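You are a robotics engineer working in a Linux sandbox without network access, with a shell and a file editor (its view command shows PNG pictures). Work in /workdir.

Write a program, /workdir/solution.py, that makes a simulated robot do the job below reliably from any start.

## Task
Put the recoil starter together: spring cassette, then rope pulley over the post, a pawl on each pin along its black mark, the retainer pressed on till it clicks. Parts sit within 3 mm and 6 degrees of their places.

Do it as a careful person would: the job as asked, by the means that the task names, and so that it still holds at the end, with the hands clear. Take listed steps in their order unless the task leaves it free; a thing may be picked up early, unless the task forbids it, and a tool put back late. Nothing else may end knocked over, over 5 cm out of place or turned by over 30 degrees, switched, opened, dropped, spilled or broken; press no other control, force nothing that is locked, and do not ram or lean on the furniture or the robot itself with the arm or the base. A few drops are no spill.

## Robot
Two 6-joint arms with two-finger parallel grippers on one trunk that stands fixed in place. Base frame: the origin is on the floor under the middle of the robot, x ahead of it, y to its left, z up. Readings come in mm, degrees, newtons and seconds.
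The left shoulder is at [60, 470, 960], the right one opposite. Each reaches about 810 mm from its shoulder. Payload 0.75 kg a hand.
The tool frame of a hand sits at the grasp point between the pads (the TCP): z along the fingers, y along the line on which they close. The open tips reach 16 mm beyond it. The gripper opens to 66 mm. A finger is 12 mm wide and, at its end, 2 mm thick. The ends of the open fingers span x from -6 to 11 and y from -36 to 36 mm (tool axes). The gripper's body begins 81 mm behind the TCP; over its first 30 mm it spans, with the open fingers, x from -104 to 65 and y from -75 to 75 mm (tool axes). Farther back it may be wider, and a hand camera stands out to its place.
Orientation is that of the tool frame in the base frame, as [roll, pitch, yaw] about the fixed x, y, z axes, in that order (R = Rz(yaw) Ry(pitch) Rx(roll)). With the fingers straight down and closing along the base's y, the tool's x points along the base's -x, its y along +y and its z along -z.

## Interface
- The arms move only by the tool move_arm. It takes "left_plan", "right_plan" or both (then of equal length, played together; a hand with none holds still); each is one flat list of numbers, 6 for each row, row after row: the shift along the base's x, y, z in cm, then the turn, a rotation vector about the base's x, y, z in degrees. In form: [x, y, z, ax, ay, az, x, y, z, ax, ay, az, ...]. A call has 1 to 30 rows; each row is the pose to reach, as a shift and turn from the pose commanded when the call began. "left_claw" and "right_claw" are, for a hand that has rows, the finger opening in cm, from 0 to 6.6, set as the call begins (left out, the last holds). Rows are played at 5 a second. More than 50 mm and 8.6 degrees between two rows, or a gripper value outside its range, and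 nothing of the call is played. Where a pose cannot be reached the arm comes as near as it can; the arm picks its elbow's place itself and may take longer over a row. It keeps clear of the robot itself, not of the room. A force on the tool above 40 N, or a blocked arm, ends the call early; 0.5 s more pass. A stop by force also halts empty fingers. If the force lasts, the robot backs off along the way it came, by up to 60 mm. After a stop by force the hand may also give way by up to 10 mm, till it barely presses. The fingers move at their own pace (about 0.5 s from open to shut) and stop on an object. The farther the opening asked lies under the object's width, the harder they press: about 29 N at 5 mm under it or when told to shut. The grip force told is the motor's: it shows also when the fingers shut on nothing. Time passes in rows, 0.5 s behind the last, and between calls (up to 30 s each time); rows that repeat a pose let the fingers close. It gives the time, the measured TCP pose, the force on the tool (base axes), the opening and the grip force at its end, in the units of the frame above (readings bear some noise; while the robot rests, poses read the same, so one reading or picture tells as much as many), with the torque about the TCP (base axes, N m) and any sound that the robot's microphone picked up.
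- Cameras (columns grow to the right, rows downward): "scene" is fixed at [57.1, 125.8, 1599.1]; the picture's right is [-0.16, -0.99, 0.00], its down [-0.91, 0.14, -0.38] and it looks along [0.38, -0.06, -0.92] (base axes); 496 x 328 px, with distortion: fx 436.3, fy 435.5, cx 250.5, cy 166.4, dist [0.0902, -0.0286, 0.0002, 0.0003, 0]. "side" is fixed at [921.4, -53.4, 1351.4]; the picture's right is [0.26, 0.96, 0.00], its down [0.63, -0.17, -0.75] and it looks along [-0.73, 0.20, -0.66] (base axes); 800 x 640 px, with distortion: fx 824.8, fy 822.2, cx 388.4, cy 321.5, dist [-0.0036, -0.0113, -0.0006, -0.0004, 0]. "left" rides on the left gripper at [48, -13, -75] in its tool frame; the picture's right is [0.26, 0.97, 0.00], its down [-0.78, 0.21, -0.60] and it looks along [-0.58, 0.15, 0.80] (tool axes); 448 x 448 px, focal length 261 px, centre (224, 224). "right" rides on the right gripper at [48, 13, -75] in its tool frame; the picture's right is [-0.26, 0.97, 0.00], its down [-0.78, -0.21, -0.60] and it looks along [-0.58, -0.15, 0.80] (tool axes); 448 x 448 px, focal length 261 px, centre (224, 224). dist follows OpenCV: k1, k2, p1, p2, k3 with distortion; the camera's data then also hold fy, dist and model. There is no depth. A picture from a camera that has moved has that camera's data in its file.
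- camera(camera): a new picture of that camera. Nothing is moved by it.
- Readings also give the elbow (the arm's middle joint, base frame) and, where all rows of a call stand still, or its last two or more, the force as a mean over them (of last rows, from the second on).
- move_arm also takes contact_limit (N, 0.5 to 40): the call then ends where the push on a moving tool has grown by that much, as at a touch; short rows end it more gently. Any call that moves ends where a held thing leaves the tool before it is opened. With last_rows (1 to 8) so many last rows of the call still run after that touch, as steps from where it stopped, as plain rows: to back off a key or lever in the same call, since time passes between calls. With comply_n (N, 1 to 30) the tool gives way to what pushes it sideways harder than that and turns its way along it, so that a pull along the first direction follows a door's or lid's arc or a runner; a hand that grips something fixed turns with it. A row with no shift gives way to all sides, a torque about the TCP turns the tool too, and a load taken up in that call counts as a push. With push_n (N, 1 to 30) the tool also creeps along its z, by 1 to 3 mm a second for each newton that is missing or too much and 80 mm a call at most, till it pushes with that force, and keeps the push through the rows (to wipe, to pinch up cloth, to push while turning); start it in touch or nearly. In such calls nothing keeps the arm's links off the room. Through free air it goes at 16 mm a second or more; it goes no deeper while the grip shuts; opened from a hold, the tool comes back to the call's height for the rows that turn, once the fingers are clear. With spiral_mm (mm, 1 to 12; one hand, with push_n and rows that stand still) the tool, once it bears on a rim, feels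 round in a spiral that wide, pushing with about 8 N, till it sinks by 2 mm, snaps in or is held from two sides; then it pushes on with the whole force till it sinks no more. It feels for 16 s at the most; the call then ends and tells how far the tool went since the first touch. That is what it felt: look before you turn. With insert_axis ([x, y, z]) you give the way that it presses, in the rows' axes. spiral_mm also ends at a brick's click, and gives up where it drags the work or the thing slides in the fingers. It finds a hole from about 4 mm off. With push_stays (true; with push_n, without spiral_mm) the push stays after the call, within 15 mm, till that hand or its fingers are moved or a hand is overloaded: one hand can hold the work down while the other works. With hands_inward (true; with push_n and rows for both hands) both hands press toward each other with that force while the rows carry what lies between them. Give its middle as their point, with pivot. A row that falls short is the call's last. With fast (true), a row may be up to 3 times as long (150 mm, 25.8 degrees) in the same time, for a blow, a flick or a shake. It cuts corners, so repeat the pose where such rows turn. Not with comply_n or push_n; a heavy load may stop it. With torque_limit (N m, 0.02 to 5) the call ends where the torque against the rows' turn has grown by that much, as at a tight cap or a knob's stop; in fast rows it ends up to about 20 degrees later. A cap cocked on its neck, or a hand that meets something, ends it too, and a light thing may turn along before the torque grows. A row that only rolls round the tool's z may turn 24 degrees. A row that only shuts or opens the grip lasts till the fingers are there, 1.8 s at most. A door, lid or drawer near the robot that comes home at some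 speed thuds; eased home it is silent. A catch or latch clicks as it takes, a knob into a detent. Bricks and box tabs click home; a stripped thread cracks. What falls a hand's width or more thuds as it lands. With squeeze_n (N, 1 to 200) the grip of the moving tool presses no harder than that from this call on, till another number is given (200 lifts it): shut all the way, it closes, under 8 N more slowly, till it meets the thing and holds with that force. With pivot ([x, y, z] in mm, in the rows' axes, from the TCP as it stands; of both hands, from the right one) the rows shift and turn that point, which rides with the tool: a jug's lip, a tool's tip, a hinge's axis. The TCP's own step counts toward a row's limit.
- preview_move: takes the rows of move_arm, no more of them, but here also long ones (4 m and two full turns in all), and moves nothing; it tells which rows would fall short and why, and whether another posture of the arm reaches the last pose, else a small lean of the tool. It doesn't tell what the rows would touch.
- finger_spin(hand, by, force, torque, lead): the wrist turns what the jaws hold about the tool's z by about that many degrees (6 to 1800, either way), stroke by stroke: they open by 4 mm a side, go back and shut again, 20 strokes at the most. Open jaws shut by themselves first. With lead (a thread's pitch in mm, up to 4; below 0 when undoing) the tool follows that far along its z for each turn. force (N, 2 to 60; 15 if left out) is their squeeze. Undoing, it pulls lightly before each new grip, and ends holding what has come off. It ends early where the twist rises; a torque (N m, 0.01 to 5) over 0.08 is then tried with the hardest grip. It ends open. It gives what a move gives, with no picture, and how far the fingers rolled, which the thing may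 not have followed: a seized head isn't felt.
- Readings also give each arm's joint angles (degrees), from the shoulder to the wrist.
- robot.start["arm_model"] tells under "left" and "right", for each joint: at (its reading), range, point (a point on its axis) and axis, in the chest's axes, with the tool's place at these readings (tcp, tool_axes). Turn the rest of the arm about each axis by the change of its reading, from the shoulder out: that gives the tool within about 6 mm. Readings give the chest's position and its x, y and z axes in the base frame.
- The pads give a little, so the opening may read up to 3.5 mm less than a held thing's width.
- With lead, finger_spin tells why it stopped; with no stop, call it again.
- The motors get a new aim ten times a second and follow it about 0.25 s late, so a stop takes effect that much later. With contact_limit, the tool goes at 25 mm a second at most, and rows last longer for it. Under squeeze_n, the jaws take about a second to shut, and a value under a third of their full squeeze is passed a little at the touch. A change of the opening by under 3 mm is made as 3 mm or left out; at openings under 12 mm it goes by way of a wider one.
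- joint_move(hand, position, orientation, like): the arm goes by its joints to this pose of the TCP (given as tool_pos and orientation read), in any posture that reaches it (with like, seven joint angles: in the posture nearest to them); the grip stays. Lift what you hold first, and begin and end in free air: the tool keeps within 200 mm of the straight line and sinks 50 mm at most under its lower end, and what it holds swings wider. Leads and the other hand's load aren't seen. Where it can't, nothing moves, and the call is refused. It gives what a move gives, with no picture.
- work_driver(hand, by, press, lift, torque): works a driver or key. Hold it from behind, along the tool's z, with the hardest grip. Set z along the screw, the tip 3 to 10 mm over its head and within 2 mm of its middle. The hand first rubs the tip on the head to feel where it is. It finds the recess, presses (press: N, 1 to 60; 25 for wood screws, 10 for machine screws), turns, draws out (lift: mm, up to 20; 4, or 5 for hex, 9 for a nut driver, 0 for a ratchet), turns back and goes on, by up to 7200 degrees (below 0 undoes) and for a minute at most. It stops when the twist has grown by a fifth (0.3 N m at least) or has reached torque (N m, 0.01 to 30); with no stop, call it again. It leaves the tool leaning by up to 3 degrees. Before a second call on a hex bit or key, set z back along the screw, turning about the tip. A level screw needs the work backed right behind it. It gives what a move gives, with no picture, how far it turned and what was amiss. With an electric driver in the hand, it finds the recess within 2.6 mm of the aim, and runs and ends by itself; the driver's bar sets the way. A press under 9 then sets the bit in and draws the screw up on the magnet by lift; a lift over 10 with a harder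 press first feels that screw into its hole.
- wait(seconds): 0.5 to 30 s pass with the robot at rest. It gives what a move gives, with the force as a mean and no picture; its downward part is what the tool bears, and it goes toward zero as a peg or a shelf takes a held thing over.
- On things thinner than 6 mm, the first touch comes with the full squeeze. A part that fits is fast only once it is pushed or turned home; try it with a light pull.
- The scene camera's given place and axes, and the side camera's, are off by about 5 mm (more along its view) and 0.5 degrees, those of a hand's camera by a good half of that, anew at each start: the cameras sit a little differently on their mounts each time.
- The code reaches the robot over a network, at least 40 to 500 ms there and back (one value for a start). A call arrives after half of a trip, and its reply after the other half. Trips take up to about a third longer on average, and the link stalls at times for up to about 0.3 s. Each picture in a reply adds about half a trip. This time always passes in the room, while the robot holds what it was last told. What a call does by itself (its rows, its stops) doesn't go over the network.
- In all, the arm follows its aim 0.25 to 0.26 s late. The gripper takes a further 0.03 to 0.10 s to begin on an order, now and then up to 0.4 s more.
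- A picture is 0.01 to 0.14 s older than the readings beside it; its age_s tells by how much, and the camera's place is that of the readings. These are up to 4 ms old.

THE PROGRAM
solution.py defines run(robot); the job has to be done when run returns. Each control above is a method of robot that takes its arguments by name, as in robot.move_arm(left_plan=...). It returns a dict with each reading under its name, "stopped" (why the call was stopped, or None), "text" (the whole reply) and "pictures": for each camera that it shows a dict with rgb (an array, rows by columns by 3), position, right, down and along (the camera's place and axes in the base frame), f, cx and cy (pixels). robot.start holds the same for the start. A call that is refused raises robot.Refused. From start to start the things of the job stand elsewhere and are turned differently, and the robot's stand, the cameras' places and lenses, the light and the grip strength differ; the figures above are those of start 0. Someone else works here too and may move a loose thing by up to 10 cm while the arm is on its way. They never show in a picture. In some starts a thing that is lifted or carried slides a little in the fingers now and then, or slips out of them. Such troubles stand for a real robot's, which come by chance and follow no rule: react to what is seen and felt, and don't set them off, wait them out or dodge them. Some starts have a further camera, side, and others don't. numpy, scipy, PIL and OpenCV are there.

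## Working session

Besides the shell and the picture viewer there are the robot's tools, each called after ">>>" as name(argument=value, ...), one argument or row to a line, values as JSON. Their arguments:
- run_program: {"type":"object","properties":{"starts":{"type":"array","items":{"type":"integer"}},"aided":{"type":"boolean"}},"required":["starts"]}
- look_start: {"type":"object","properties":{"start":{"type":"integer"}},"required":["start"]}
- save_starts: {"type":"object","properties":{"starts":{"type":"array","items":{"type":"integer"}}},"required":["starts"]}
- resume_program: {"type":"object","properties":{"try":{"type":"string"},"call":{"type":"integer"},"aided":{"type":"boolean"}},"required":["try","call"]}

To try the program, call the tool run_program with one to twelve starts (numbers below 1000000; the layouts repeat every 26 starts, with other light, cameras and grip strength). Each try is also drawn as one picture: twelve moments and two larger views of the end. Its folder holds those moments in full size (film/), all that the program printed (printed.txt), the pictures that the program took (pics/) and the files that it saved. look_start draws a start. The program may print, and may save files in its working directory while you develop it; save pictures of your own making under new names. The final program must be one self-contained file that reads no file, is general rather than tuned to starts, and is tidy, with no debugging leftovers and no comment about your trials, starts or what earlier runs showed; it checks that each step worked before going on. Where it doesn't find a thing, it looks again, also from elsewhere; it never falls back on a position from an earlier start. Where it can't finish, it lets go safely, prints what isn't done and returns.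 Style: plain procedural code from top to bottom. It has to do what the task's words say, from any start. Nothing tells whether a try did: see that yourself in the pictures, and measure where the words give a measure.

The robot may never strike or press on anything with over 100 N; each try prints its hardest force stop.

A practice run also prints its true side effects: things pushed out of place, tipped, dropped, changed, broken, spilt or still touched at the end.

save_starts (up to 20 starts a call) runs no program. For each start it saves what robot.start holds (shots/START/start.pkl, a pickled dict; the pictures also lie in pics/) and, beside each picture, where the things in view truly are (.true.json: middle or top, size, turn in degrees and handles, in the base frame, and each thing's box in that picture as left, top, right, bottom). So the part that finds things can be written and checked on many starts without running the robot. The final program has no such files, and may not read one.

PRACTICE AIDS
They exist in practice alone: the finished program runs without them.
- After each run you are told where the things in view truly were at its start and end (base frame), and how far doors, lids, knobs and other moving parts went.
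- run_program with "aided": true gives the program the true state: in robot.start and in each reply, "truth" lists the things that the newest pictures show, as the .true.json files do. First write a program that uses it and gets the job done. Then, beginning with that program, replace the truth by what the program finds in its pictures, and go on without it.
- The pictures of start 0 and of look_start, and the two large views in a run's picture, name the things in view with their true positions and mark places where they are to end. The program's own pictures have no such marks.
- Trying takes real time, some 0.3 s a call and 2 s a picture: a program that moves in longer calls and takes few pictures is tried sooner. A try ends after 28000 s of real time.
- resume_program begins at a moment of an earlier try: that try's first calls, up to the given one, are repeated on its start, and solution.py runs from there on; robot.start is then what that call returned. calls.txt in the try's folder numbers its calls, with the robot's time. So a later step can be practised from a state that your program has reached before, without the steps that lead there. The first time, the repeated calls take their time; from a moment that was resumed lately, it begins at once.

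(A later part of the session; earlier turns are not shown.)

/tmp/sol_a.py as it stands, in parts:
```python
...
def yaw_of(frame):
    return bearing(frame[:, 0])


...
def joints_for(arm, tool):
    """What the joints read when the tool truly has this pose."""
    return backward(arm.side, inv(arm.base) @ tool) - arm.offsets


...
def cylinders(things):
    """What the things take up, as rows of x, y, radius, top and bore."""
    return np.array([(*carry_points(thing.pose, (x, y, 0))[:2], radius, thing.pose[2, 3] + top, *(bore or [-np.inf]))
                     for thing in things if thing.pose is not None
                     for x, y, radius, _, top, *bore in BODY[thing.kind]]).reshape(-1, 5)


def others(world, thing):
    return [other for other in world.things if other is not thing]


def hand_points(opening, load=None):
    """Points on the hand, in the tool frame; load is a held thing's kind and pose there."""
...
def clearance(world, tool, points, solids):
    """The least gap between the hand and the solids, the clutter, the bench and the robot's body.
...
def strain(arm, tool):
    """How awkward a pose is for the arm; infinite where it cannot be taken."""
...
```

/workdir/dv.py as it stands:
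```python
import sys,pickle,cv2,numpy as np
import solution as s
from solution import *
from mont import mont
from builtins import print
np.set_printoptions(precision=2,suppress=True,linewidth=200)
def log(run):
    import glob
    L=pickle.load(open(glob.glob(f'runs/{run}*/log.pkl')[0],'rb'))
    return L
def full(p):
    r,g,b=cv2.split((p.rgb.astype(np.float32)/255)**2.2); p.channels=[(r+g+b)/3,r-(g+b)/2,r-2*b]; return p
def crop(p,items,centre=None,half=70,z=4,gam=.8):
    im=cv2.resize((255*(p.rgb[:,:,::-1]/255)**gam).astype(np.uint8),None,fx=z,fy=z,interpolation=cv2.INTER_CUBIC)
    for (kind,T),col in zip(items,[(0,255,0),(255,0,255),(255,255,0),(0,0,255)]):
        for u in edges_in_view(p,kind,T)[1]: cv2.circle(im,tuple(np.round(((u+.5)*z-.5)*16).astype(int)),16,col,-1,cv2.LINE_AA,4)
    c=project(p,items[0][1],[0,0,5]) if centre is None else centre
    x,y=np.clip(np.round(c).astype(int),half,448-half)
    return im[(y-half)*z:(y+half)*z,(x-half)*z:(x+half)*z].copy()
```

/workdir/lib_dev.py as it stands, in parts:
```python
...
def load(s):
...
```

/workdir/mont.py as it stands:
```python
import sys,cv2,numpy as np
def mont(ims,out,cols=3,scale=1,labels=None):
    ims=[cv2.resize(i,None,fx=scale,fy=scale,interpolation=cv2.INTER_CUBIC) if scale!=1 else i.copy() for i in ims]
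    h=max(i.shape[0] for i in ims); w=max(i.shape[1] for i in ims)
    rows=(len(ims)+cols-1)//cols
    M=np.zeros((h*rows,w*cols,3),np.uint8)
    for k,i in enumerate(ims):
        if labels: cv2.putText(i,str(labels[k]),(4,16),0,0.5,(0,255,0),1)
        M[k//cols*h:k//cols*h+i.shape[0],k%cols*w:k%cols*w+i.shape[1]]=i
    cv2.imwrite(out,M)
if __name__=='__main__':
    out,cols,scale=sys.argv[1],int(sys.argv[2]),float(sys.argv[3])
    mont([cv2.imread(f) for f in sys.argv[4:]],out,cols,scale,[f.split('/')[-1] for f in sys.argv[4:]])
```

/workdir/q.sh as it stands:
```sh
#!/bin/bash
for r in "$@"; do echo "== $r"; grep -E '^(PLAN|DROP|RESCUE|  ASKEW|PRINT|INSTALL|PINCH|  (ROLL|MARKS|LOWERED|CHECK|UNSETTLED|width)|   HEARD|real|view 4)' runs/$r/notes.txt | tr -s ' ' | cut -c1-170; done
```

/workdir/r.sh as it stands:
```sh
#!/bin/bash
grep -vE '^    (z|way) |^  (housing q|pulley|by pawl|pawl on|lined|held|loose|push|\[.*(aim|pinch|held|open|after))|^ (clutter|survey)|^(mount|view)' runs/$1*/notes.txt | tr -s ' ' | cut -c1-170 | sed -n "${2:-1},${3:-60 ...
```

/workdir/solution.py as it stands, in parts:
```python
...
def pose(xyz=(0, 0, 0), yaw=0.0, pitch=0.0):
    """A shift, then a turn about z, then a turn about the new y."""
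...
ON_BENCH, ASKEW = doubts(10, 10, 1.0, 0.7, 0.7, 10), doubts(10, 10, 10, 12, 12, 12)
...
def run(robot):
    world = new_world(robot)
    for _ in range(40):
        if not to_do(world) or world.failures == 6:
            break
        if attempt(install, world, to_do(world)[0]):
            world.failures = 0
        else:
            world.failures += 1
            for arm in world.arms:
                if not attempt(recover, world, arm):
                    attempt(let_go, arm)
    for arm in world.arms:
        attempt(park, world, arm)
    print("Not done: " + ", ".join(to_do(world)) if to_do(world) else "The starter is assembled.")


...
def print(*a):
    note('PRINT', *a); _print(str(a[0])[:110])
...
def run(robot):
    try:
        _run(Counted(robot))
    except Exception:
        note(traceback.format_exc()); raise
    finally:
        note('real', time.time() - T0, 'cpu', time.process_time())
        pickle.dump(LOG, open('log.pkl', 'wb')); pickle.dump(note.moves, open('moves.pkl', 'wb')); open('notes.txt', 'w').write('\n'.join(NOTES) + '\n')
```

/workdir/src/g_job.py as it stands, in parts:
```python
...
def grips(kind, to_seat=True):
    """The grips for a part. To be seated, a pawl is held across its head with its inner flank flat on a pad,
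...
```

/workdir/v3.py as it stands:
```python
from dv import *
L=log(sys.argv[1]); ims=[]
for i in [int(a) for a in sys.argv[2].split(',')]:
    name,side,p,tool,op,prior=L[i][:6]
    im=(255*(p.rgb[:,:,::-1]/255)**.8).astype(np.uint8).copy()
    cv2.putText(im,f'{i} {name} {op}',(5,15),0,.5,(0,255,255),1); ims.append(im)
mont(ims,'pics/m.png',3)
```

```bash
cd /workdir && cat d2.txt | cut -c1-200 | grep -v '^  '; cat > _t.py <<'E'
import glob,re,pickle,numpy as np
from solution import *
from builtins import print
np.set_printoptions(precision=0,suppress=True,linewidth=200)
tot=0
for f in sorted(glob.glob('runs/*/notes.txt')):
    n=int(f.split('start')[1].split('/')[0]); L=open(f).read().split('\n')
    if not L[0].startswith('INSTALL cassette call 0') or any('DROP' in l for l in L): continue
    tot+=1; kind=None; plan_=''
    for i,l in enumerate(L):
        if l.startswith('INSTALL'): kind=l.split()[1]
        if l.startswith(('PLAN','RESCUE')): plan_=re.sub(r'\[.*','',l)
        if l.startswith('PRINT Trouble') and ('left the tool' in l or 'slipped' in l):
            p=None; ask=''
            for l2 in L[i+1:]:
                m2=re.match(r'  sight (\w+) \[(.*?)\] \S+ (\S+) (\S+) \[(.*?)\]',l2)
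                if m2 and float(m2[4])>0.72: p=np.array([float(x) for x in m2[5].split()])[:2]; break
                if l2.startswith('  ASKEW') and float(l2.split()[1])>0.72: ask=re.sub(' +',' ',l2); break
                if l2.startswith(('PLAN','RESCUE')): break
            nxt=[l2 for l2 in L[i:] if l2.startswith('INSTALL')]
            r=''
            if nxt and p is not None:
                try:
                    w=pickle.load(open(f.replace('notes.txt',f'w_{nxt[0].split()[1]}_{nxt[0].split()[3]}.pkl'),'rb')); r=round(norm(p-w.housing.pose[:2,3]))
                except Exception as e: r='?'
            print(f.split('/')[1],kind,re.findall(r'row \d+',l),' '.join(plan_.split()[4:]),'r',r,ask,'OK' if any('assembled' in x for x in L) else 'FAIL')
print(tot)
E
python _t.py
```

```text
321 FAIL['no arm can bring the cassette to its seat', 'no arm can bring the cassette to its seat', 'the cassette cannot be brought within rea', 'the cassette cannot be brought within rea']Not done: ca
392 ok['no arm can bring the pawl to its seat.', 'no arm can bring the pawl to its seat.', 'no arm can bring the pawl to its seat.', 'no arm can bring the pawl to its seat.'] lengthwise housing [469. 
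349 ok['no arm can bring the cassette to its seat', 'no arm can bring the cassette to its seat', 'no hand can get at the cassette.', 'no hand can get at the cassette.'] housing [361.  78.] rows 1317 c
023_start73 pawl ['row 15'] tilt 20 w 26.0 relay r   FAIL
023_start73 pawl ['row 25'] tilt 30 w 26.0 relay r   FAIL
032_start54 pawl ['row 18'] tilt 40 w 10.5 relay r   FAIL
032_start56 pulley ['row 8'] tilt 15 w 52.0 seat r   OK
032_start56 pulley ['row 1'] tilt 15 w 52.0 seat r   OK
033_start60 retainer ['row 10'] tilt 0 w 20.5 seat r   FAIL
033_start74 pulley ['row 6'] tilt 0 w 52.0 seat r   FAIL
036_start67 pawl ['row 1'] tilt -25 w 10.5 relay r   OK
036_start75 cassette ['row 12'] tilt -10 w 54.4 seat r   OK
036_start76 retainer ['row 8'] tilt 35 w 20.5 relay r   FAIL
038_start113 pulley ['row 7'] tilt -5 w 52.0 seat r   OK
038_start113 pulley ['row 12'] tilt 0 w 52.0 seat r   OK
045_start143 pulley ['row 5'] tilt -5 w 52.0 seat r   OK
045_start144 pulley ['row 8'] tilt -20 w 52.0 seat r   OK
048_start158 pulley ['row 9'] tilt 5 w 52.0 seat r   OK
048_start158 pawl ['row 26'] tilt 35 w 25.7 relay r   OK
048_start158 pawl ['row 15'] tilt 35 w 25.7 relay r   OK
048_start161 pawl ['row 6'] tilt 30 w 25.7 relay r   ASKEW 1.09 [526.2 -66.92 709.18] lean 89.8 r 242.81 OK
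048_start163 retainer ['row 6'] tilt -20 w 20.5 seat r   OK
048_start164 pawl ['row 11'] tilt 20 w 25.7 relay r   ASKEW 0.95 [311.54 -21.09 708.6 ] lean 90.03 r 134.48 OK
048_start164 pawl ['row 8'] -70 open 34 26.0 risk 6.05 z r   OK
048_start164 retainer ['row 9'] tilt 0 w 20.5 seat r   OK
054_start168 retainer ['row 8'] tilt 30 w 20.5 seat r   OK
054_start169 pulley ['row 7'] tilt -5 w 52.0 seat r   OK
054_start173 retainer ['row 6'] tilt 40 w 20.5 relay r   OK
054_start176 pulley ['row 27'] tilt -10 w 52.0 seat r   ASKEW 0.99 [355.1 63.67 713.83] lean 17.23 r 104.31 OK
054_start177 pulley ['row 12'] tilt 20 w 52.0 seat r   ASKEW 0.81 [501.85 97.65 724.86] lean 0.27 r 50.55 OK
055_start201 retainer ['row 11'] tilt 35 w 20.5 seat r   OK
056_start185 cassette ['row 9'] tilt 20 w 54.4 seat r   OK
056_start186 pulley ['row 7'] tilt 15 w 52.0 seat r   OK
056_start189 retainer ['row 10'] tilt 20 w 20.5 seat r   FAIL
056_start189 retainer ['row 11'] tilt 20 w 20.5 seat r   FAIL
056_start190 pulley ['row 12'] tilt -10 w 52.0 seat r   OK
059_start192 cassette ['row 9'] tilt 10 w 54.4 seat r 214  OK
059_start194 cassette ['row 12'] tilt 10 w 54.4 relay r 362  OK
059_start196 pulley ['row 6'] tilt -20 w 52.0 seat r 275  OK
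059_start199 pulley ['row 10'] tilt -20 w 52.0 seat r 153  OK
059_start203 pawl ['row 23'] tilt 30 w 25.7 relay r   ASKEW 0.98 [425.01 -44.77 708.56] lean 89.94 r 207.33 OK
059_start203 pawl ['row 8'] -70 open 40 26.0 risk 5.51 z r 117  OK
061_start208 retainer ['row 5'] tilt -5 w 20.5 seat r 158  OK
061_start213 cassette ['row 12'] tilt 10 w 54.4 seat r 212  OK
061_start214 cassette ['row 5'] tilt 25 w 54.4 seat r 177  OK
061_start215 pulley ['row 8'] tilt 10 w 52.0 seat r 184  OK
063_start221 cassette ['row 10'] tilt -10 w 54.4 seat r 137  OK
063_start221 pawl ['row 8'] tilt 25 w 25.7 relay r 230  OK
063_start221 retainer ['row 9'] tilt 10 w 20.5 seat r 134  OK
063_start223 pulley ['row 11'] tilt -10 w 52.0 seat r 167  OK
063_start223 pulley ['row 6'] tilt -15 w 52.0 seat r 110  OK
063_start225 retainer ['row 8'] tilt 20 w 20.5 seat r 116  OK
063_start229 pawl ['row 8'] tilt 20 w 25.7 relay r   ASKEW 0.95 [566.04 39.38 709.92] lean 21.07 r 123.63 OK
065_start244 pulley ['row 12'] tilt 10 w 52.0 seat r 191  OK
065_start247 pulley ['row 14'] tilt -5 w 52.0 seat r   ASKEW 1.0 [377.2 233.72 715.82] lean 20.27 r 80.5 OK
065_start253 cassette ['row 8'] tilt 40 w 54.4 relay r 175  OK
185
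```

```bash
cd /workdir && cat > _t.py <<'E'
import glob,re
for f in sorted(glob.glob('runs/*/notes.txt')):
    if int(f.split('/')[1][:3])<45: continue
    n=int(f.split('start')[1].split('/')[0]); L=open(f).read().split('\n')
    if not L[0].startswith('INSTALL cassette call 0') or any('DROP' in l for l in L): continue
    for i,l in enumerate(L):
        if l.startswith('PLAN pawl') and ' w 25.7' in l:
            seg=[]
            for l2 in L[i+1:]:
                if l2.startswith(('PLAN','RESCUE','INSTALL')): break
                seg.append(l2)
            if not any('shut' in x for x in seg): continue
            g=lambda k:[re.sub(r'(\.\d)\d',r'\1',re.sub(' +',' ',x)).strip() for x in seg if x.startswith(k)]
            print(n,n%26,l.split()[2],'tilt',l.split()[5],[x.split()[1] for x in g('  shut')],g('  held')[:1],g('  loose')[:1],[x[15:60] for x in g('PRINT')])
E
python _t.py
```

```text
155 25 5.15 tilt 25 ['26.5', '25.7'] ['held 0.9 [-1.8 0.1 -1.1 -0.1 0.3 -0.0]'] [] []
156 0 1.23 tilt 0 ['26.6', '26.0'] ['held 0.9 [-0.2 0. 0.4 -0.1 0.7 -0.3]'] [] []
156 0 4.34 tilt 20 ['26.6', '26.0'] ['held 1.0 [-0.3 -0.0 0.2 0. 0.7 0.0]'] [] []
158 2 5.92 tilt 35 ['26.5', '25.9'] ['held 0.9 [ 0.1 0.1 0.1 -0.0 0.9 -0.0]'] [] ['the left arm was stopped: stopped in row 26 (']
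158 2 6.32 tilt 35 ['26.5', '25.9'] ['held 0.9 [-0.1 0.1 0.0 -0.1 0.5 0.0]'] [] ['the left arm was stopped: stopped in row 15 (']
158 2 8.99 tilt 35 ['26.5', '25.7'] ['held 0.9 [-0.7 0.1 -0.4 -0.0 0.9 -0.0]'] [] []
161 5 7.36 tilt 35 ['26.4', '25.7'] ['held 1.0 [-0.8 -0.5 0.6 0.3 1.5 0.2]'] [] []
161 5 5.96 tilt 30 ['26.7', '26.0'] ['held 0.9 [-0.1 -0.5 0.6 0.3 0.3 0.2]'] [] ['the right arm was stopped: stopped in row 6 (']
161 5 8.18 tilt 35 ['26.7', '26.0'] ['held 1.0 [-1.4 -0.5 0.9 0.0 0.6 0.8]'] [] []
164 8 2.29 tilt 20 ['26.5', '25.9'] ['held 0.9 [-1.6 0.2 0.1 0.1 0.6 -0.1]'] [] ['the right arm was stopped: stopped in row 11 ']
166 10 4.84 tilt -25 ['26.7', '25.7'] ['held 0.8 [-0.0 0.6 -0.4 0.0 -0.6 0.5]'] [] []
132 2 9.38 tilt 30 ['26.6', '25.8'] ['held 0.9 [ 0.5 -0.0 -0.1 0.0 1.1 0.0]'] [] []
132 2 11.4 tilt 35 ['26.3', '25.8'] ['held 0.9 [-1.3 -0.0 -0.5 0.1 1.1 0.0]'] [] []
169 13 7.79 tilt 25 ['26.6', '25.9'] ['held 1.0 [ 1.1 0.3 0.4 -0.1 0.9 -0.3]'] [] []
171 15 8.73 tilt 20 ['0.0', '0.0'] [] [] ['the fingers have missed the pawl.']
177 21 8.01 tilt 20 ['26.5', '25.9'] ['held 0.9 [ 1.2 0.1 0.3 0.1 0.0 -0.2]'] [] []
177 21 9.33 tilt 30 ['26.5', '25.7'] ['held 0.9 [-1.1 0.1 -0.3 0.1 0.3 -0.2]'] [] []
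184 2 9.88 tilt 35 ['26.5', '25.8'] ['held 0.9 [-1.2 -0.1 -0.8 -0.2 1.1 -0.0]'] [] []
184 2 10.33 tilt 35 ['26.5', '25.7'] ['held 1.0 [ 0.7 -0.2 0.5 -0.0 0.3 -0.3]'] [] []
187 5 8.62 tilt 20 ['26.7', '26.0'] ['held 1.0 [-0.7 0.1 0.1 -0.4 0.9 -0.5]'] [] []
195 13 7.75 tilt 25 ['26.4', '26.0'] ['held 1.0 [-0.0 0.3 -0.0 -0.2 1.0 -0.2]'] [] []
197 15 13.52 tilt -25 ['26.7', '25.8'] ['held 0.8 [-0.5 -0.1 0.3 0.1 0.6 0.4]'] ['loose 0.8 [-0.5 -0.1 0.7 0.1 0.5 0.4]'] []
203 21 8.28 tilt -20 ['26.6', '26.0'] ['held 0.8 [-0.0 0.4 -0.0 -0.2 -0.2 -0.2]'] ['loose 0.8 [-0.0 0.4 0.3 -0.1 -0.6 -0.2 ]'] []
203 21 9.52 tilt 30 ['26.6', '26.0'] ['held 0.9 [ 1.1 0.4 0.0 -0.0 0.6 -0.5]'] [] ['the left arm was stopped: stopped in row 23 (']
210 2 9.91 tilt 35 ['26.8', '26.0'] ['held 0.9 [-0.3 0.0 0.1 0.1 0.9 -0.1]'] [] []
210 2 10.33 tilt 35 ['26.4', '25.8'] ['held 1.0 [-0.4 -0.0 0.2 -0.4 1.0 -0.7]'] [] []
221 13 7.79 tilt 25 ['26.7', '26.1'] [] [] ['the left arm was stopped: stopped in row 8 (l']
223 15 10.35 tilt -25 ['26.6', '25.7'] ['held 0.8 [ 0.5 0.2 0.4 -0.2 0.1 0.0]'] ['loose 0.8 [ 0.6 0.1 1.1 -0.0 -0.0 0.1]'] []
229 21 8.27 tilt 20 ['26.6', '25.8'] [] [] ['the left arm was stopped: stopped in row 8 (l']
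229 21 10.23 tilt 35 ['26.6', '25.8'] ['held 0.9 [-0.2 0.0 -0.1 -0.2 0.7 0.0]'] [] []
236 2 9.83 tilt 30 ['26.4', '25.7'] ['held 0.9 [-0.9 0.0 -0.6 -0.1 1.0 -0.9]'] [] []
236 2 10.4 tilt 35 ['26.4', '25.7'] ['held 1.0 [-1.3 0.0 -0.5 0.0 0.8 0.4]'] [] []
249 15 8.94 tilt 20 ['25.9', '25.1'] ['held 0.6 [-1.6 -0.3 0.3 -0. 0.7 0.5 ]'] ['loose 0.6 [-1.9 -0.4 0.5 -0.0 1.4 0.5]'] []
```

>>> run_program(
  starts=[256],
)

```text
start 256: the program ran to its end; ended at 680 s after 343 calls; force stops 0; side effects: none; picture: runs/066_start256/film.png
truly, at the start (base frame, mm): starter housing middle [429.0, 52.0, 729.0], turned -49.0 degrees; spring cassette middle [316.0, 272.0, 707.0], turned 40.0 degrees; rope pulley middle [353.0, 162.0, 718.0], turned -59.0 degrees; starter pawl middle [329.0, -12.0, 706.0], turned 38.0 degrees; starter pawl middle [560.0, 22.0, 706.0], turned 61.0 degrees; retainer middle [434.0, -127.0, 709.0], turned 166.0 degrees; fuel bottle cap middle [424.0, 354.0, 886.0], turned -45.0 degrees; fuel bottle middle [424.0, 354.0, 797.0], turned -45.0 degrees; funnel middle [537.0, 269.0, 752.0], turned -45.0 degrees; hose clips carton middle [615.0, 113.0, 737.0], turned -31.0 degrees; parts scale tare button middle [593.0, 459.0, 721.0], slid to -0.0 (shut 0.0, open 2.0); measuring jug middle [778.0, 325.0, 774.0], turned 55.0 degrees
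truly, at the end (base frame, mm): starter housing middle [427.0, 56.0, 729.0], turned -53.0 degrees; spring cassette middle [419.0, 49.0, 711.0], turned 35.0 degrees; rope pulley middle [419.0, 49.0, 732.0], turned -123.0 degrees; starter pawl middle [421.0, 66.0, 743.0], turned 69.0 degrees; starter pawl middle [417.0, 31.0, 743.0], turned -112.0 degrees; retainer middle [419.0, 49.0, 756.0], turned 171.0 degrees; fuel bottle cap middle [424.0, 354.0, 886.0], turned -45.0 degrees; fuel bottle middle [424.0, 354.0, 797.0], turned -45.0 degrees; index card middle [424.0, 636.0, 703.0], turned -39.0 degrees; parts scale tare button middle [593.0, 459.0, 721.0], slid to -0.0 (shut 0.0, open 2.0); parts scale middle [615.0, 559.0, 711.0], turned -45.0 degrees; ink pad middle [346.0, 799.0, 710.0], turned -45.0 degrees
truly, parts that move: parts scale tare button slides from 0 (shut) to 2 (open) mm: -0 at the start, -0 to -0 on the way, -0 at the end
Trouble: no arm can bring the pawl to its seat.
Trouble: no arm can bring the pawl to its seat.
The starter is assembled.
```

```bash
cd /workdir && ./q.sh 066_start256 | sed -n 8,40p; cat > _t.py <<'E'
from dv import *
import glob
for f in ['runs/064_start230/w_pawl_188.pkl']+sorted(glob.glob('runs/066_start256/w_pawl*.pkl'))[2:3]:
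    w=pickle.load(open(f,'rb')); w.failures=0
    th=[t for t in w.things if t.kind=='pawl' and t.base is None][0]; arm=w.arms[0]
    print(f,th.pose[:3,3],yaw_of(th.pose),w.clutter[:,:3].round().tolist(),arm.offsets)
    so=cylinders(others(w,th))
    for g in grips('pawl',False):
        tool=th.pose@g.pose; st=strain(arm,tool)
        if st<np.inf: print(g.tilt,g.width,round(g.risk,1),round(st,1),'gap',round(clearance(w,tool,hand_points(g.opening),so),1),joints_for(arm,tool).round())
E
python _t.py
```

```text
INSTALL pulley call 66
PLAN pulley 0.62 left tilt 0 w 52.0 seat [0. 0.] [-49.47 29.94 119.05 -4.93 30.05 -39.04]
 width 51.1
 LOWERED pulley 0.46
 CHECK pulley 0.87 [ 0.56 -0.59 0.9 -0.02 -0.14 0.49]
INSTALL pawl call 117
 ASKEW 0.95 [343.94 -7.36 702.14] lean 1.76 r 106.79
PLAN pawl 3.76 left tilt 20 w 10.5 relay [320. 60.] [-64.6 51.62 77.49 18.47 38.39 -60.3 ]
 width 10.5
PLAN pawl 1.08 left tilt 0 w 10.5 seat [-17. 0.] [-57.59 48.26 81.88 -4.93 48.9 -2.86]
 width 10.8
 LOWERED pawl 1.18
 ROLL -4.55 height 1.05
 ROLL -0.18 height -0.31
 CHECK pawl 0.87 [-0.68 -0.01 -0.53 -1.69 0.16 -4.8 ]
INSTALL pawl call 182
PRINT Trouble: no arm can bring the pawl to its seat.
INSTALL pawl call 185
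PRINT Trouble: no arm can bring the pawl to its seat.
INSTALL pawl call 188
PLAN pawl 10.38 left tilt 40 w 10.5 relay [400. 180.] [-45.59 65.52 55.79 35.81 27.45 -56.34]
 width 10.8
PLAN pawl 2.13 left tilt 5 w 10.5 seat [17. 0.] [-41.19 40.56 98.99 -0.57 35.28 -30.7 ]
 width 10.8
 LOWERED pawl 0.85
 ROLL -0.32 height 0.67
 CHECK pawl 0.95 [ 0.31 -0.74 -0.74 -0.57 -0.22 -2.43]
INSTALL retainer call 253
view 4 [-0. 0.3 -0.08 -0.48 -1.59 0.05] [425.73 49.17 697.55] -52.57 misfit 1.61 base [ 1.47 14.78 4.43] 1.61
PLAN retainer 3.51 right tilt 20 w 20.5 seat [0. 0.] [41.67 42.53 96.96 2.18 21.9 -3.27]
 MARKS 2 [-1.21 -6.6 ]
PINCH 1.8 left 15.6 yaw -0.0 [-48.22 46.69 76.2 -1.78 51.86 -28.34]
 MARKS 2 [-0.44 -0.72]
runs/064_start230/w_pawl_188.pkl [574.89  35.1  701.68] 152.1163754863294 [[432.0, 366.0, 42.0], [536.0, 286.0, 50.0], [536.0, 286.0, 34.0], [536.0, 286.0, 14.0], [610.0, 130.0, 60.0], [324.0, 558.0, 60.0]] [-0.    0.07  0.07  4.93  0.85 -3.48]
-40 10.5 2.2 7.1 gap -33.5 [ -35.   64.   60.  -47.   24. -117.]
-35 10.5 2.2 6.1 gap -33.2 [ -36.   66.   54.  -33.   30. -131.]
-30 10.5 2.2 5.9 gap -28.1 [ -36.   68.   47.  -24.   38. -140.]
-40 10.5 0.0 7.0 gap -16.3 [-46.  65.  57.  38.  26. 122.]
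-35 10.5 0.0 6.3 gap -11.8 [-45.  67.  52.  25.  32. 135.]
30 10.5 0.0 4.0 gap -14.4 [-40.  67.  48.  -3.  34.   1.]
35 10.5 0.0 3.9 gap -13.6 [-41.  65.  56.  -2.  24.  -0.]
40 10.5 0.0 6.2 gap -15.7 [-41.  63.  62.  -0.  15.  -2.]
30 10.5 2.2 13.0 gap -23.3 [-37.  69.  44. -23.  40.  39.]
35 10.5 2.2 5.3 gap -27.7 [-36.  66.  52. -32.  31.  47.]
40 10.5 2.2 6.4 gap -32.6 [-35.  65.  58. -45.  25.  60.]
45 10.5 2.2 9.0 gap -33.3 [-35.  64.  62. -63.  21.  79.]
35 10.5 0.0 5.3 gap -3.2 [-45.  67.  50.  23.  34. -44.]
40 10.5 0.0 6.2 gap -1.4 [-46.  66.  56.  36.  27. -56.]
45 10.5 0.0 8.1 gap -1.5 [-46.  65.  60.  52.  23. -73.]
runs/066_start256/w_pawl_185.pkl [574.95  35.07 701.62] 152.64628330585953 [[436.0, 368.0, 42.0], [542.0, 286.0, 50.0], [542.0, 286.0, 34.0], [542.0, 286.0, 14.0], [614.0, 130.0, 60.0]] [ 0.    0.14  0.11  4.93  0.71 -3.57]
-40 10.5 2.2 7.0 gap -29.5 [ -35.   64.   60.  -46.   23. -118.]
-35 10.5 2.2 6.1 gap -29.5 [ -36.   65.   54.  -33.   30. -132.]
-30 10.5 2.2 5.9 gap -28.1 [ -36.   68.   47.  -24.   38. -141.]
-40 10.5 0.0 7.0 gap -18.3 [-46.  65.  57.  38.  27. 121.]
-35 10.5 0.0 6.3 gap -11.8 [-45.  67.  52.  25.  33. 134.]
30 10.5 0.0 4.0 gap -11.0 [-41.  67.  48.  -3.  34.  -0.]
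35 10.5 0.0 3.9 gap -11.4 [-41.  65.  55.  -2.  24.  -2.]
40 10.5 0.0 6.1 gap -11.6 [-41.  63.  62.   1.  15.  -4.]
30 10.5 2.2 11.9 gap -23.3 [-37.  69.  44. -23.  39.  38.]
35 10.5 2.2 5.2 gap -27.8 [-36.  66.  52. -31.  31.  47.]
40 10.5 2.2 6.3 gap -29.3 [-35.  65.  58. -44.  24.  60.]
45 10.5 2.2 9.0 gap -29.5 [-35.  64.  63. -63.  20.  79.]
35 10.5 0.0 5.4 gap -0.8 [-45.  68.  49.  24.  34. -44.]
40 10.5 0.0 6.3 gap -0.5 [-46.  66.  55.  36.  28. -57.]
45 10.5 0.0 8.1 gap 1.2 [-46.  65.  60.  52.  24. -73.]
```

>>> run_program(
  starts=[254,255,257,258,259,260,261,262,263,264,265,266],
)

```text
start 254: the program ran to its end; ended at 461 s after 255 calls; force stops 0; side effects: none; picture: runs/067_start254/film.png
truly, at the start (base frame, mm): starter housing middle [444.0, 28.0, 729.0], turned 20.0 degrees; spring cassette middle [342.0, 284.0, 707.0], turned 145.0 degrees; rope pulley middle [285.0, 136.0, 718.0], turned 43.0 degrees; starter pawl middle [390.0, 213.0, 706.0], turned 150.0 degrees; starter pawl middle [266.0, 0.0, 706.0], turned -36.0 degrees; retainer middle [411.0, -137.0, 709.0], turned -145.0 degrees; fuel bottle cap middle [424.0, 354.0, 886.0], turned -45.0 degrees; fuel bottle middle [424.0, 354.0, 797.0], turned -45.0 degrees; funnel middle [537.0, 269.0, 752.0], turned -45.0 degrees; hose clips carton middle [615.0, 113.0, 737.0], turned -31.0 degrees; parts scale tare button middle [593.0, 459.0, 721.0], slid to -0.0 (shut 0.0, open 2.0)
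truly, at the end (base frame, mm): starter housing middle [436.0, 26.0, 729.0], turned 19.0 degrees; spring cassette middle [440.0, 16.0, 711.0], turned 46.0 degrees; rope pulley middle [439.0, 16.0, 732.0], turned -161.0 degrees; starter pawl middle [427.0, 4.0, 743.0], turned -148.0 degrees; starter pawl middle [452.0, 29.0, 743.0], turned 29.0 degrees; retainer middle [440.0, 17.0, 756.0], turned -135.0 degrees; fuel bottle cap middle [424.0, 354.0, 886.0], turned -45.0 degrees; fuel bottle middle [424.0, 354.0, 797.0], turned -45.0 degrees; index card middle [424.0, 636.0, 703.0], turned -39.0 degrees; ink pad middle [346.0, 799.0, 710.0], turned -45.0 degrees; parts scale tare button middle [593.0, 459.0, 721.0], slid to -0.0 (shut 0.0, open 2.0); parts scale middle [615.0, 559.0, 711.0], turned -45.0 degrees
truly, parts that move: parts scale tare button slides from 0 (shut) to 2 (open) mm: -0 at the start, -0 to -0 on the way, -0 at the end
The starter is assembled.

start 255: the program ran to its end; ended at 423 s after 302 calls; force stops 0; side effects: none; picture: runs/067_start255/film.png
truly, at the start (base frame, mm): starter housing middle [502.0, 143.0, 729.0], turned -44.0 degrees; spring cassette middle [339.0, 145.0, 707.0], turned 70.0 degrees; rope pulley middle [453.0, -25.0, 718.0], turned 61.0 degrees; starter pawl middle [556.0, 19.0, 706.0], turned 141.0 degrees; starter pawl middle [550.0, 58.0, 706.0], turned 119.0 degrees; retainer middle [404.0, 284.0, 709.0], turned 173.0 degrees; fuel bottle cap middle [495.0, 424.0, 886.0], turned -45.0 degrees; fuel bottle middle [495.0, 424.0, 797.0], turned -45.0 degrees; funnel middle [608.0, 339.0, 752.0], turned -45.0 degrees; hose clips carton middle [686.0, 184.0, 737.0], turned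 -31.0 degrees
truly, at the end (base frame, mm): starter housing middle [531.0, 212.0, 729.0], turned -47.0 degrees; spring cassette middle [524.0, 205.0, 711.0], turned 79.0 degrees; rope pulley middle [523.0, 205.0, 732.0], turned 79.0 degrees; starter pawl middle [519.0, 222.0, 743.0], turned 90.0 degrees; starter pawl middle [528.0, 189.0, 743.0], turned -90.0 degrees; retainer middle [523.0, 204.0, 756.0], turned 175.0 degrees; fuel bottle cap middle [495.0, 424.0, 886.0], turned -45.0 degrees; fuel bottle middle [495.0, 424.0, 797.0], turned -45.0 degrees; index card middle [495.0, 707.0, 703.0], turned -39.0 degrees
truly, parts that move: parts scale tare button slides from 0 (shut) to 2 (open) mm: -0 at the start, -0 to -0 on the way, -0 at the end
The starter is assembled.

start 257: the program ran to its end; ended at 497 s after 293 calls; force stops 0; side effects: none; picture: runs/067_start257/film.png
truly, at the start (base frame, mm): starter housing middle [455.0, 45.0, 729.0], turned -45.0 degrees; spring cassette middle [421.0, 215.0, 707.0], turned -107.0 degrees; rope pulley middle [260.0, 97.0, 718.0], turned 33.0 degrees; starter pawl middle [489.0, 169.0, 706.0], turned -86.0 degrees; starter pawl middle [547.0, -11.0, 706.0], turned -22.0 degrees; retainer middle [414.0, -125.0, 709.0], turned 94.0 degrees; fuel bottle cap middle [460.0, 318.0, 886.0], turned -45.0 degrees; fuel bottle middle [460.0, 318.0, 797.0], turned -45.0 degrees; funnel middle [573.0, 233.0, 752.0], turned -45.0 degrees; parts scale tare button middle [629.0, 424.0, 721.0], slid to -0.0 (shut 0.0, open 2.0); hose clips carton middle [651.0, 78.0, 737.0], turned -31.0 degrees; measuring jug middle [813.0, 290.0, 774.0], turned 55.0 degrees
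truly, at the end (base frame, mm): starter housing middle [454.0, 43.0, 729.0], turned -45.0 degrees; spring cassette middle [447.0, 36.0, 711.0], turned 30.0 degrees; rope pulley middle [447.0, 35.0, 732.0], turned 94.0 degrees; starter pawl middle [455.0, 20.0, 743.0], turned -74.0 degrees; starter pawl middle [438.0, 50.0, 743.0], turned 105.0 degrees; retainer middle [447.0, 36.0, 756.0], turned -132.0 degrees; fuel bottle cap middle [460.0, 318.0, 886.0], turned -45.0 degrees; index card middle [460.0, 601.0, 703.0], turned -39.0 degrees; fuel bottle middle [460.0, 318.0, 797.0], turned -45.0 degrees; ink pad middle [382.0, 763.0, 710.0], turned -45.0 degrees
truly, parts that move: parts scale tare button slides from 0 (shut) to 2 (open) mm: -0 at the start, -0 to -0 on the way, -0 at the end
The starter is assembled.

start 258: the program ran to its end; ended at 561 s after 327 calls; force stops 0; side effects: none; picture: runs/067_start258/film.png
truly, at the start (base frame, mm): starter housing middle [457.0, 80.0, 729.0], turned -36.0 degrees; spring cassette middle [428.0, 257.0, 707.0], turned 64.0 degrees; rope pulley middle [327.0, 192.0, 718.0], turned -88.0 degrees; starter pawl middle [396.0, -64.0, 706.0], turned -171.0 degrees; starter pawl middle [429.0, -110.0, 706.0], turned 79.0 degrees; retainer middle [582.0, -28.0, 709.0], turned -61.0 degrees; fuel bottle cap middle [495.0, 354.0, 886.0], turned -45.0 degrees; fuel bottle middle [495.0, 354.0, 797.0], turned -45.0 degrees; funnel middle [608.0, 269.0, 752.0], turned -45.0 degrees; hose clips carton middle [686.0, 113.0, 737.0], turned -31.0 degrees
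truly, at the end (base frame, mm): starter housing middle [456.0, 79.0, 729.0], turned -38.0 degrees; spring cassette middle [451.0, 70.0, 711.0], turned 102.0 degrees; rope pulley middle [450.0, 71.0, 732.0], turned -144.0 degrees; starter pawl middle [442.0, 56.0, 743.0], turned -133.0 degrees; starter pawl middle [459.0, 86.0, 743.0], turned 46.0 degrees; retainer middle [450.0, 70.0, 756.0], turned -50.0 degrees; fuel bottle cap middle [495.0, 354.0, 886.0], turned -45.0 degrees; fuel bottle middle [495.0, 354.0, 797.0], turned -45.0 degrees
truly, parts that move: parts scale tare button slides from 0 (shut) to 2 (open) mm: -0 at the start, -0 to -0 on the way, -0 at the end
The starter is assembled.

start 259: the program ran to its end; ended at 519 s after 313 calls; force stops 0; side effects: none; picture: runs/067_start259/film.png
truly, at the start (base frame, mm): starter housing middle [406.0, -3.0, 729.0], turned -47.0 degrees; spring cassette middle [453.0, -153.0, 707.0], turned -144.0 degrees; rope pulley middle [281.0, 128.0, 718.0], turned -76.0 degrees; starter pawl middle [594.0, -111.0, 706.0], turned -1.0 degrees; starter pawl middle [257.0, 29.0, 706.0], turned 87.0 degrees; retainer middle [572.0, -54.0, 709.0], turned -58.0 degrees; fuel bottle cap middle [495.0, 283.0, 886.0], turned -45.0 degrees; fuel bottle middle [495.0, 283.0, 797.0], turned -45.0 degrees; funnel middle [608.0, 198.0, 752.0], turned -45.0 degrees; hose clips carton middle [686.0, 42.0, 737.0], turned -31.0 degrees; parts scale tare button middle [664.0, 388.0, 721.0], slid to -0.0 (shut 0.0, open 2.0)
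truly, at the end (base frame, mm): starter housing middle [403.0, -1.0, 729.0], turned -50.0 degrees; spring cassette middle [396.0, -8.0, 711.0], turned -131.0 degrees; rope pulley middle [396.0, -9.0, 732.0], turned 145.0 degrees; starter pawl middle [413.0, -12.0, 743.0], turned -25.0 degrees; starter pawl middle [379.0, -6.0, 743.0], turned 158.0 degrees; retainer middle [395.0, -8.0, 756.0], turned -50.0 degrees; fuel bottle cap middle [495.0, 283.0, 886.0], turned -45.0 degrees; index card middle [495.0, 566.0, 703.0], turned -39.0 degrees; ink pad middle [417.0, 728.0, 710.0], turned -45.0 degrees; rubber stamp middle [290.0, 799.0, 741.0], turned -35.0 degrees; fuel bottle middle [495.0, 283.0, 797.0], turned -45.0 degrees
truly, parts that move: parts scale tare button slides from 0 (shut) to 2 (open) mm: -0 at the start, -0 to -0 on the way, -0 at the end
The starter is assembled.

start 260: the program ran to its end; ended at 630 s after 367 calls; force stops 0; side effects: none; picture: runs/067_start260/film.png
truly, at the start (base frame, mm): starter housing middle [396.0, 106.0, 729.0], turned -44.0 degrees; spring cassette middle [209.0, 95.0, 707.0], turned 83.0 degrees; rope pulley middle [334.0, -50.0, 718.0], turned -137.0 degrees; starter pawl middle [357.0, 202.0, 706.0], turned 88.0 degrees; starter pawl middle [516.0, 18.0, 706.0], turned -47.0 degrees; retainer middle [391.0, 256.0, 709.0], turned 139.0 degrees; fuel bottle cap middle [389.0, 389.0, 886.0], turned -45.0 degrees; fuel bottle middle [389.0, 389.0, 797.0], turned -45.0 degrees; funnel middle [502.0, 304.0, 752.0], turned -45.0 degrees; hose clips carton middle [580.0, 149.0, 737.0], turned -31.0 degrees
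truly, at the end (base frame, mm): starter housing middle [394.0, 108.0, 729.0], turned -45.0 degrees; spring cassette middle [387.0, 100.0, 711.0], turned 30.0 degrees; rope pulley middle [387.0, 101.0, 732.0], turned -135.0 degrees; starter pawl middle [382.0, 85.0, 743.0], turned -122.0 degrees; starter pawl middle [392.0, 117.0, 743.0], turned 57.0 degrees; retainer middle [387.0, 100.0, 756.0], turned 136.0 degrees; fuel bottle cap middle [389.0, 389.0, 886.0], turned -45.0 degrees; fuel bottle middle [389.0, 389.0, 797.0], turned -45.0 degrees; index card middle [389.0, 672.0, 703.0], turned -39.0 degrees; parts scale tare button middle [558.0, 494.0, 721.0], slid to -0.0 (shut 0.0, open 2.0); parts scale middle [580.0, 594.0, 711.0], turned -45.0 degrees
truly, parts that move: parts scale tare button slides from 0 (shut) to 2 (open) mm: -0 at the start, -0 to -0 on the way, -0 at the end
Trouble: the cassette is not where it was.
Trouble: the left arm was stopped: stopped in row 5 (left hand): the held thing left the tool; the commanded p
The starter is assembled.

start 261: the program ran to its end; ended at 511 s after 303 calls; force stops 0; side effects: none; picture: runs/067_start261/film.png
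truly, at the start (base frame, mm): starter housing middle [491.0, -20.0, 729.0], turned -82.0 degrees; spring cassette middle [531.0, 142.0, 707.0], turned 132.0 degrees; rope pulley middle [427.0, 140.0, 718.0], turned 180.0 degrees; starter pawl middle [506.0, -179.0, 706.0], turned 163.0 degrees; starter pawl middle [326.0, -109.0, 706.0], turned -139.0 degrees; retainer middle [427.0, -149.0, 709.0], turned 8.0 degrees; hose clips carton middle [665.0, -155.0, 737.0], turned -76.0 degrees; fuel bottle cap middle [700.0, 150.0, 886.0], turned -90.0 degrees; fuel bottle middle [700.0, 150.0, 797.0], turned -90.0 degrees
truly, at the end (base frame, mm): starter housing middle [489.0, -19.0, 729.0], turned -82.0 degrees; spring cassette middle [479.0, -20.0, 711.0], turned 93.0 degrees; rope pulley middle [479.0, -20.0, 732.0], turned -21.0 degrees; starter pawl middle [462.0, -21.0, 743.0], turned 169.0 degrees; starter pawl middle [497.0, -19.0, 743.0], turned -10.0 degrees; retainer middle [478.0, -20.0, 756.0], turned 32.0 degrees
truly, parts that move: parts scale tare button slides from 0 (shut) to 2 (open) mm: -0 at the start, -0 to -0 on the way, -0 at the end
Trouble: the right arm was stopped: stopped in row 5 (right hand): the held thing left the tool; the commanded
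Trouble: the right arm was stopped: stopped in row 6 (right hand): the held thing left the tool; the commanded
The starter is assembled.

start 262: the program ran to its end; ended at 418 s after 225 calls; force stops 0; side effects: none; picture: runs/067_start262/film.png
truly, at the start (base frame, mm): starter housing middle [426.0, 84.0, 729.0], turned 118.0 degrees; spring cassette middle [486.0, 290.0, 707.0], turned 56.0 degrees; rope pulley middle [569.0, 209.0, 718.0], turned 179.0 degrees; starter pawl middle [584.0, 36.0, 706.0], turned 159.0 degrees; starter pawl middle [506.0, -35.0, 706.0], turned -57.0 degrees; retainer middle [520.0, -108.0, 709.0], turned 59.0 degrees; fuel bottle cap middle [530.0, 389.0, 886.0], turned -45.0 degrees; fuel bottle middle [530.0, 389.0, 797.0], turned -45.0 degrees; funnel middle [643.0, 304.0, 752.0], turned -45.0 degrees; hose clips carton middle [721.0, 148.0, 737.0], turned -31.0 degrees; parts scale tare button middle [699.0, 494.0, 721.0], slid to -0.0 (shut 0.0, open 2.0)
truly, at the end (base frame, mm): starter housing middle [428.0, 86.0, 729.0], turned 119.0 degrees; spring cassette middle [437.0, 90.0, 711.0], turned 98.0 degrees; rope pulley middle [436.0, 90.0, 732.0], turned -137.0 degrees; starter pawl middle [645.0, 39.0, 706.0], turned 7.0 degrees; starter pawl middle [430.0, 74.0, 743.0], turned -125.0 degrees; retainer middle [520.0, -108.0, 709.0], turned 59.0 degrees; fuel bottle cap middle [530.0, 389.0, 886.0], turned -45.0 degrees; fuel bottle middle [530.0, 389.0, 797.0], turned -45.0 degrees; index card middle [530.0, 672.0, 703.0], turned -39.0 degrees; ink pad middle [452.0, 834.0, 710.0], turned -45.0 degrees
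truly, parts that move: parts scale tare button slides from 0 (shut) to 2 (open) mm: -0 at the start, -0 to -0 on the way, -0 at the end
Trouble: the left arm was stopped: stopped in row 14 (left hand): the held thing left the tool; the commanded 
Trouble: no hand can get at the pawl.
Trouble: no hand can get at the pawl.
Trouble: no hand can get at the pawl.
Trouble: no hand can get at the pawl.
Trouble: no hand can get at the pawl.
Not done: pawl, retainer

start 263: the program ran to its end; ended at 510 s after 307 calls; force stops 0; side effects: none; picture: runs/067_start263/film.png
truly, at the start (base frame, mm): starter housing middle [398.0, -92.0, 729.0], turned -175.0 degrees; spring cassette middle [462.0, 54.0, 707.0], turned -126.0 degrees; rope pulley middle [258.0, 35.0, 718.0], turned -117.0 degrees; starter pawl middle [407.0, 137.0, 706.0], turned 22.0 degrees; starter pawl middle [377.0, 78.0, 706.0], turned -24.0 degrees; retainer middle [434.0, -233.0, 709.0], turned 90.0 degrees; hose clips carton middle [565.0, -155.0, 737.0], turned -76.0 degrees; fuel bottle cap middle [600.0, 150.0, 886.0], turned -90.0 degrees; fuel bottle middle [600.0, 150.0, 797.0], turned -90.0 degrees; funnel middle [620.0, 10.0, 752.0], turned -90.0 degrees
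truly, at the end (base frame, mm): starter housing middle [398.0, -93.0, 729.0], turned -175.0 degrees; spring cassette middle [398.0, -82.0, 711.0], turned -133.0 degrees; rope pulley middle [397.0, -82.0, 732.0], turned -57.0 degrees; starter pawl middle [382.0, -72.0, 743.0], turned 136.0 degrees; starter pawl middle [412.0, -91.0, 743.0], turned -47.0 degrees; retainer middle [397.0, -82.0, 756.0], turned 111.0 degrees
truly, parts that move: parts scale tare button slides from 0 (shut) to 2 (open) mm: -0 at the start, -0 to -0 on the way, -0 at the end
The starter is assembled.

start 264: the program ran to its end; ended at 484 s after 304 calls; force stops 0; side effects: none; picture: runs/067_start264/film.png
truly, at the start (base frame, mm): starter housing middle [439.0, -97.0, 729.0], turned -91.0 degrees; spring cassette middle [532.0, 53.0, 707.0], turned 2.0 degrees; rope pulley middle [367.0, 78.0, 718.0], turned -40.0 degrees; starter pawl middle [320.0, -189.0, 706.0], turned 157.0 degrees; starter pawl middle [300.0, -88.0, 706.0], turned 152.0 degrees; retainer middle [391.0, -244.0, 709.0], turned 112.0 degrees; fuel bottle cap middle [650.0, 100.0, 886.0], turned -90.0 degrees; fuel bottle middle [650.0, 100.0, 797.0], turned -90.0 degrees; hose clips carton middle [615.0, -205.0, 737.0], turned -76.0 degrees; funnel middle [670.0, -40.0, 752.0], turned -90.0 degrees
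truly, at the end (base frame, mm): starter housing middle [438.0, -96.0, 729.0], turned -91.0 degrees; spring cassette middle [428.0, -96.0, 711.0], turned -62.0 degrees; rope pulley middle [428.0, -96.0, 732.0], turned -57.0 degrees; starter pawl middle [443.0, -105.0, 743.0], turned -47.0 degrees; starter pawl middle [413.0, -87.0, 743.0], turned 133.0 degrees; retainer middle [428.0, -96.0, 756.0], turned 124.0 degrees
truly, parts that move: parts scale tare button slides from 0 (shut) to 2 (open) mm: -0 at the start, -0 to -0 on the way, -0 at the end
The starter is assembled.

start 265: the program ran to its end; ended at 778 s after 380 calls; force stops 0; side effects: none; picture: runs/067_start265/film.png
truly, at the start (base frame, mm): starter housing middle [526.0, 116.0, 729.0], turned -45.0 degrees; spring cassette middle [420.0, 298.0, 707.0], turned 142.0 degrees; rope pulley middle [344.0, 173.0, 718.0], turned 14.0 degrees; starter pawl middle [558.0, -26.0, 706.0], turned -112.0 degrees; starter pawl middle [555.0, -90.0, 706.0], turned 68.0 degrees; retainer middle [410.0, 57.0, 709.0], turned 114.0 degrees; fuel bottle cap middle [530.0, 389.0, 886.0], turned -45.0 degrees; fuel bottle middle [530.0, 389.0, 797.0], turned -45.0 degrees; funnel middle [643.0, 304.0, 752.0], turned -45.0 degrees
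truly, at the end (base frame, mm): starter housing middle [528.0, 115.0, 729.0], turned -46.0 degrees; spring cassette middle [521.0, 107.0, 711.0], turned 67.0 degrees; rope pulley middle [520.0, 107.0, 732.0], turned 82.0 degrees; starter pawl middle [515.0, 124.0, 743.0], turned 92.0 degrees; starter pawl middle [526.0, 92.0, 743.0], turned -84.0 degrees; retainer middle [521.0, 108.0, 756.0], turned 101.0 degrees; fuel bottle cap middle [530.0, 389.0, 886.0], turned -45.0 degrees; fuel bottle middle [530.0, 389.0, 797.0], turned -45.0 degrees; index card middle [530.0, 672.0, 703.0], turned -39.0 degrees; ink pad middle [452.0, 834.0, 710.0], turned -45.0 degrees
truly, parts that move: parts scale tare button slides from 0 (shut) to 2 (open) mm: -0 at the start, -0 to -0 on the way, -0 at the end
Trouble: the cassette is not where it was.
Trouble: the left arm was stopped: stopped in row 9 (left hand): the held thing left the tool; the commanded p
The starter is assembled.

start 266: the program ran to its end; ended at 556 s after 334 calls; force stops 0; side effects: none; picture: runs/067_start266/film.png
truly, at the start (base frame, mm): starter housing middle [443.0, -69.0, 729.0], turned -101.0 degrees; spring cassette middle [474.0, 106.0, 707.0], turned 168.0 degrees; rope pulley middle [372.0, 96.0, 718.0], turned -157.0 degrees; starter pawl middle [571.0, 73.0, 706.0], turned 45.0 degrees; starter pawl middle [444.0, -179.0, 706.0], turned 160.0 degrees; retainer middle [574.0, -63.0, 709.0], turned 73.0 degrees; hose clips carton middle [615.0, -205.0, 737.0], turned -76.0 degrees; fuel bottle cap middle [650.0, 100.0, 886.0], turned -90.0 degrees; fuel bottle middle [650.0, 100.0, 797.0], turned -90.0 degrees; funnel middle [670.0, -40.0, 752.0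], turned -90.0 degrees
truly, at the end (base frame, mm): starter housing middle [383.0, -34.0, 729.0], turned -98.0 degrees; spring cassette middle [372.0, -32.0, 711.0], turned 143.0 degrees; rope pulley middle [372.0, -32.0, 732.0], turned 163.0 degrees; starter pawl middle [390.0, -29.0, 743.0], turned -6.0 degrees; starter pawl middle [356.0, -34.0, 743.0], turned 176.0 degrees; retainer middle [372.0, -32.0, 756.0], turned 76.0 degrees; spark plugs carton middle [615.0, 675.0, 729.0], turned -99.0 degrees
truly, parts that move: parts scale tare button slides from 0 (shut) to 2 (open) mm: -0 at the start, -0 to -0 on the way, -0 at the end
The starter is assembled.
```

```bash
cd /workdir && ./r.sh 067_start262 55 110; grep -E '^  (held|loose)|way' runs/067_start262/notes.txt | tail -8; python v3.py 067_start262 $(grep -oE '^  \[[0-9]+ (over|held|see)_pawl' runs/067_start262/notes.txt | grep -oE '[0-9]+' | tail -9 | head -6 | paste -sd,)
```

```text
 shut 10.8 [ 2.29 -1.36 1.15 0.49 0.22 0.04]
 width 10.8
 LOWERED pawl 1.45
 ROLL 1.61 height 1.0
 CHECK pawl 0.95 [ 0.52 -0.72 -0.61 -0.46 -0.03 -0.1 ]
INSTALL pawl call 181
 [34 see_pawl t=307.7]
 sight pawl [586. 38.] 0 1.46 0.95 [588.79 39.8 701.99] -110.69
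 direct inf relay 10.89 easiest 0.34
PLAN pawl 10.89 left tilt 35 w 25.7 relay [440. 200.] [-42.23 68.11 48.4 17.38 31.5 -24.61]
 [35 over_pawl t=314.5]
 over 0.99 [-1.2 0.53 0.07 -0.27 0.03 -1.09] 0.06
 [36 over_pawl t=318.0]
 over 1.0 [ 0.87 -0.02 0.45 -0.21 -0.02 0.17] 0.51
 grip at [-0.72 0.07 -1.26 0.48 0.74 0.3 ]
 shut 26.4 [-0.49 0.58 -1.35 0.57 0.57 0.22]
 shut 25.8 [-1.02 0.06 -1.56 0.41 0.78 0.35]
 width 25.8
 HEARD 204 342.0 ['stopped in row 14 (left hand): the held thing left the tool; the commanded pose is now the measured one']

PRINT Trouble: the left arm was stopped: stopped in row 14 (left hand): the held thing left the tool; the commanded pose is now the measured one.
INSTALL pawl call 206
 [38 see_pawl t=350.0]
 sight pawl [646. 36.] 0 1.36 0.54 [656.91 36.26 701.92] -172.94
 ASKEW 0.96 [655.34 32.56 708.33] lean 90.08 r 223.63

PRINT Trouble: no hand can get at the pawl.
INSTALL pawl call 211
 [39 see_pawl t=363.5]
 sight pawl [650. 40.] 0 1.4 0.6 [655.34 34.85 702.17] 176.08
 ASKEW 0.96 [655.63 32. 708.02] lean 90.11 r 224.05

PRINT Trouble: no hand can get at the pawl.
INSTALL pawl call 214
 [40 see_pawl t=374.0]
 sight pawl [650. 40.] 0 1.39 0.6 [655.4 34.96 702.19] 176.2
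 ASKEW 0.95 [655.44 31.72 707.94] lean 90.09 r 223.93

PRINT Trouble: no hand can get at the pawl.
INSTALL pawl call 217
 [41 see_pawl t=388.0]
 sight pawl [648. 36.] 0 0.6 0.45 [657.02 35.92 701.86] 177.46
 ASKEW 0.85 [647.5 31.26 708.31] lean 89.93 r 216.4

PRINT Trouble: no hand can get at the pawl.
INSTALL pawl call 220
 [42 see_pawl t=398.6]
 sight pawl [646. 36.] 0 1.02 0.45 [656.41 34.87 702.03] 175.78
 ASKEW 0.95 [644.86 30.9 708.33] lean 90.1 r 213.95

PRINT Trouble: no hand can get at the pawl.
PRINT Not done: pawl, retainer
real 375.11 cpu 54.3
  held 1.0 [ 0.07  0.27  0.22 -0.19  0.67  0.21]
    way 1 1.0 3
    way 0 18.2 2
    way 0 8.77 2
    way 0 9.09 2
    way 0 14.02 2
    way 0 36.2 3
    way 0 38.69 2
```

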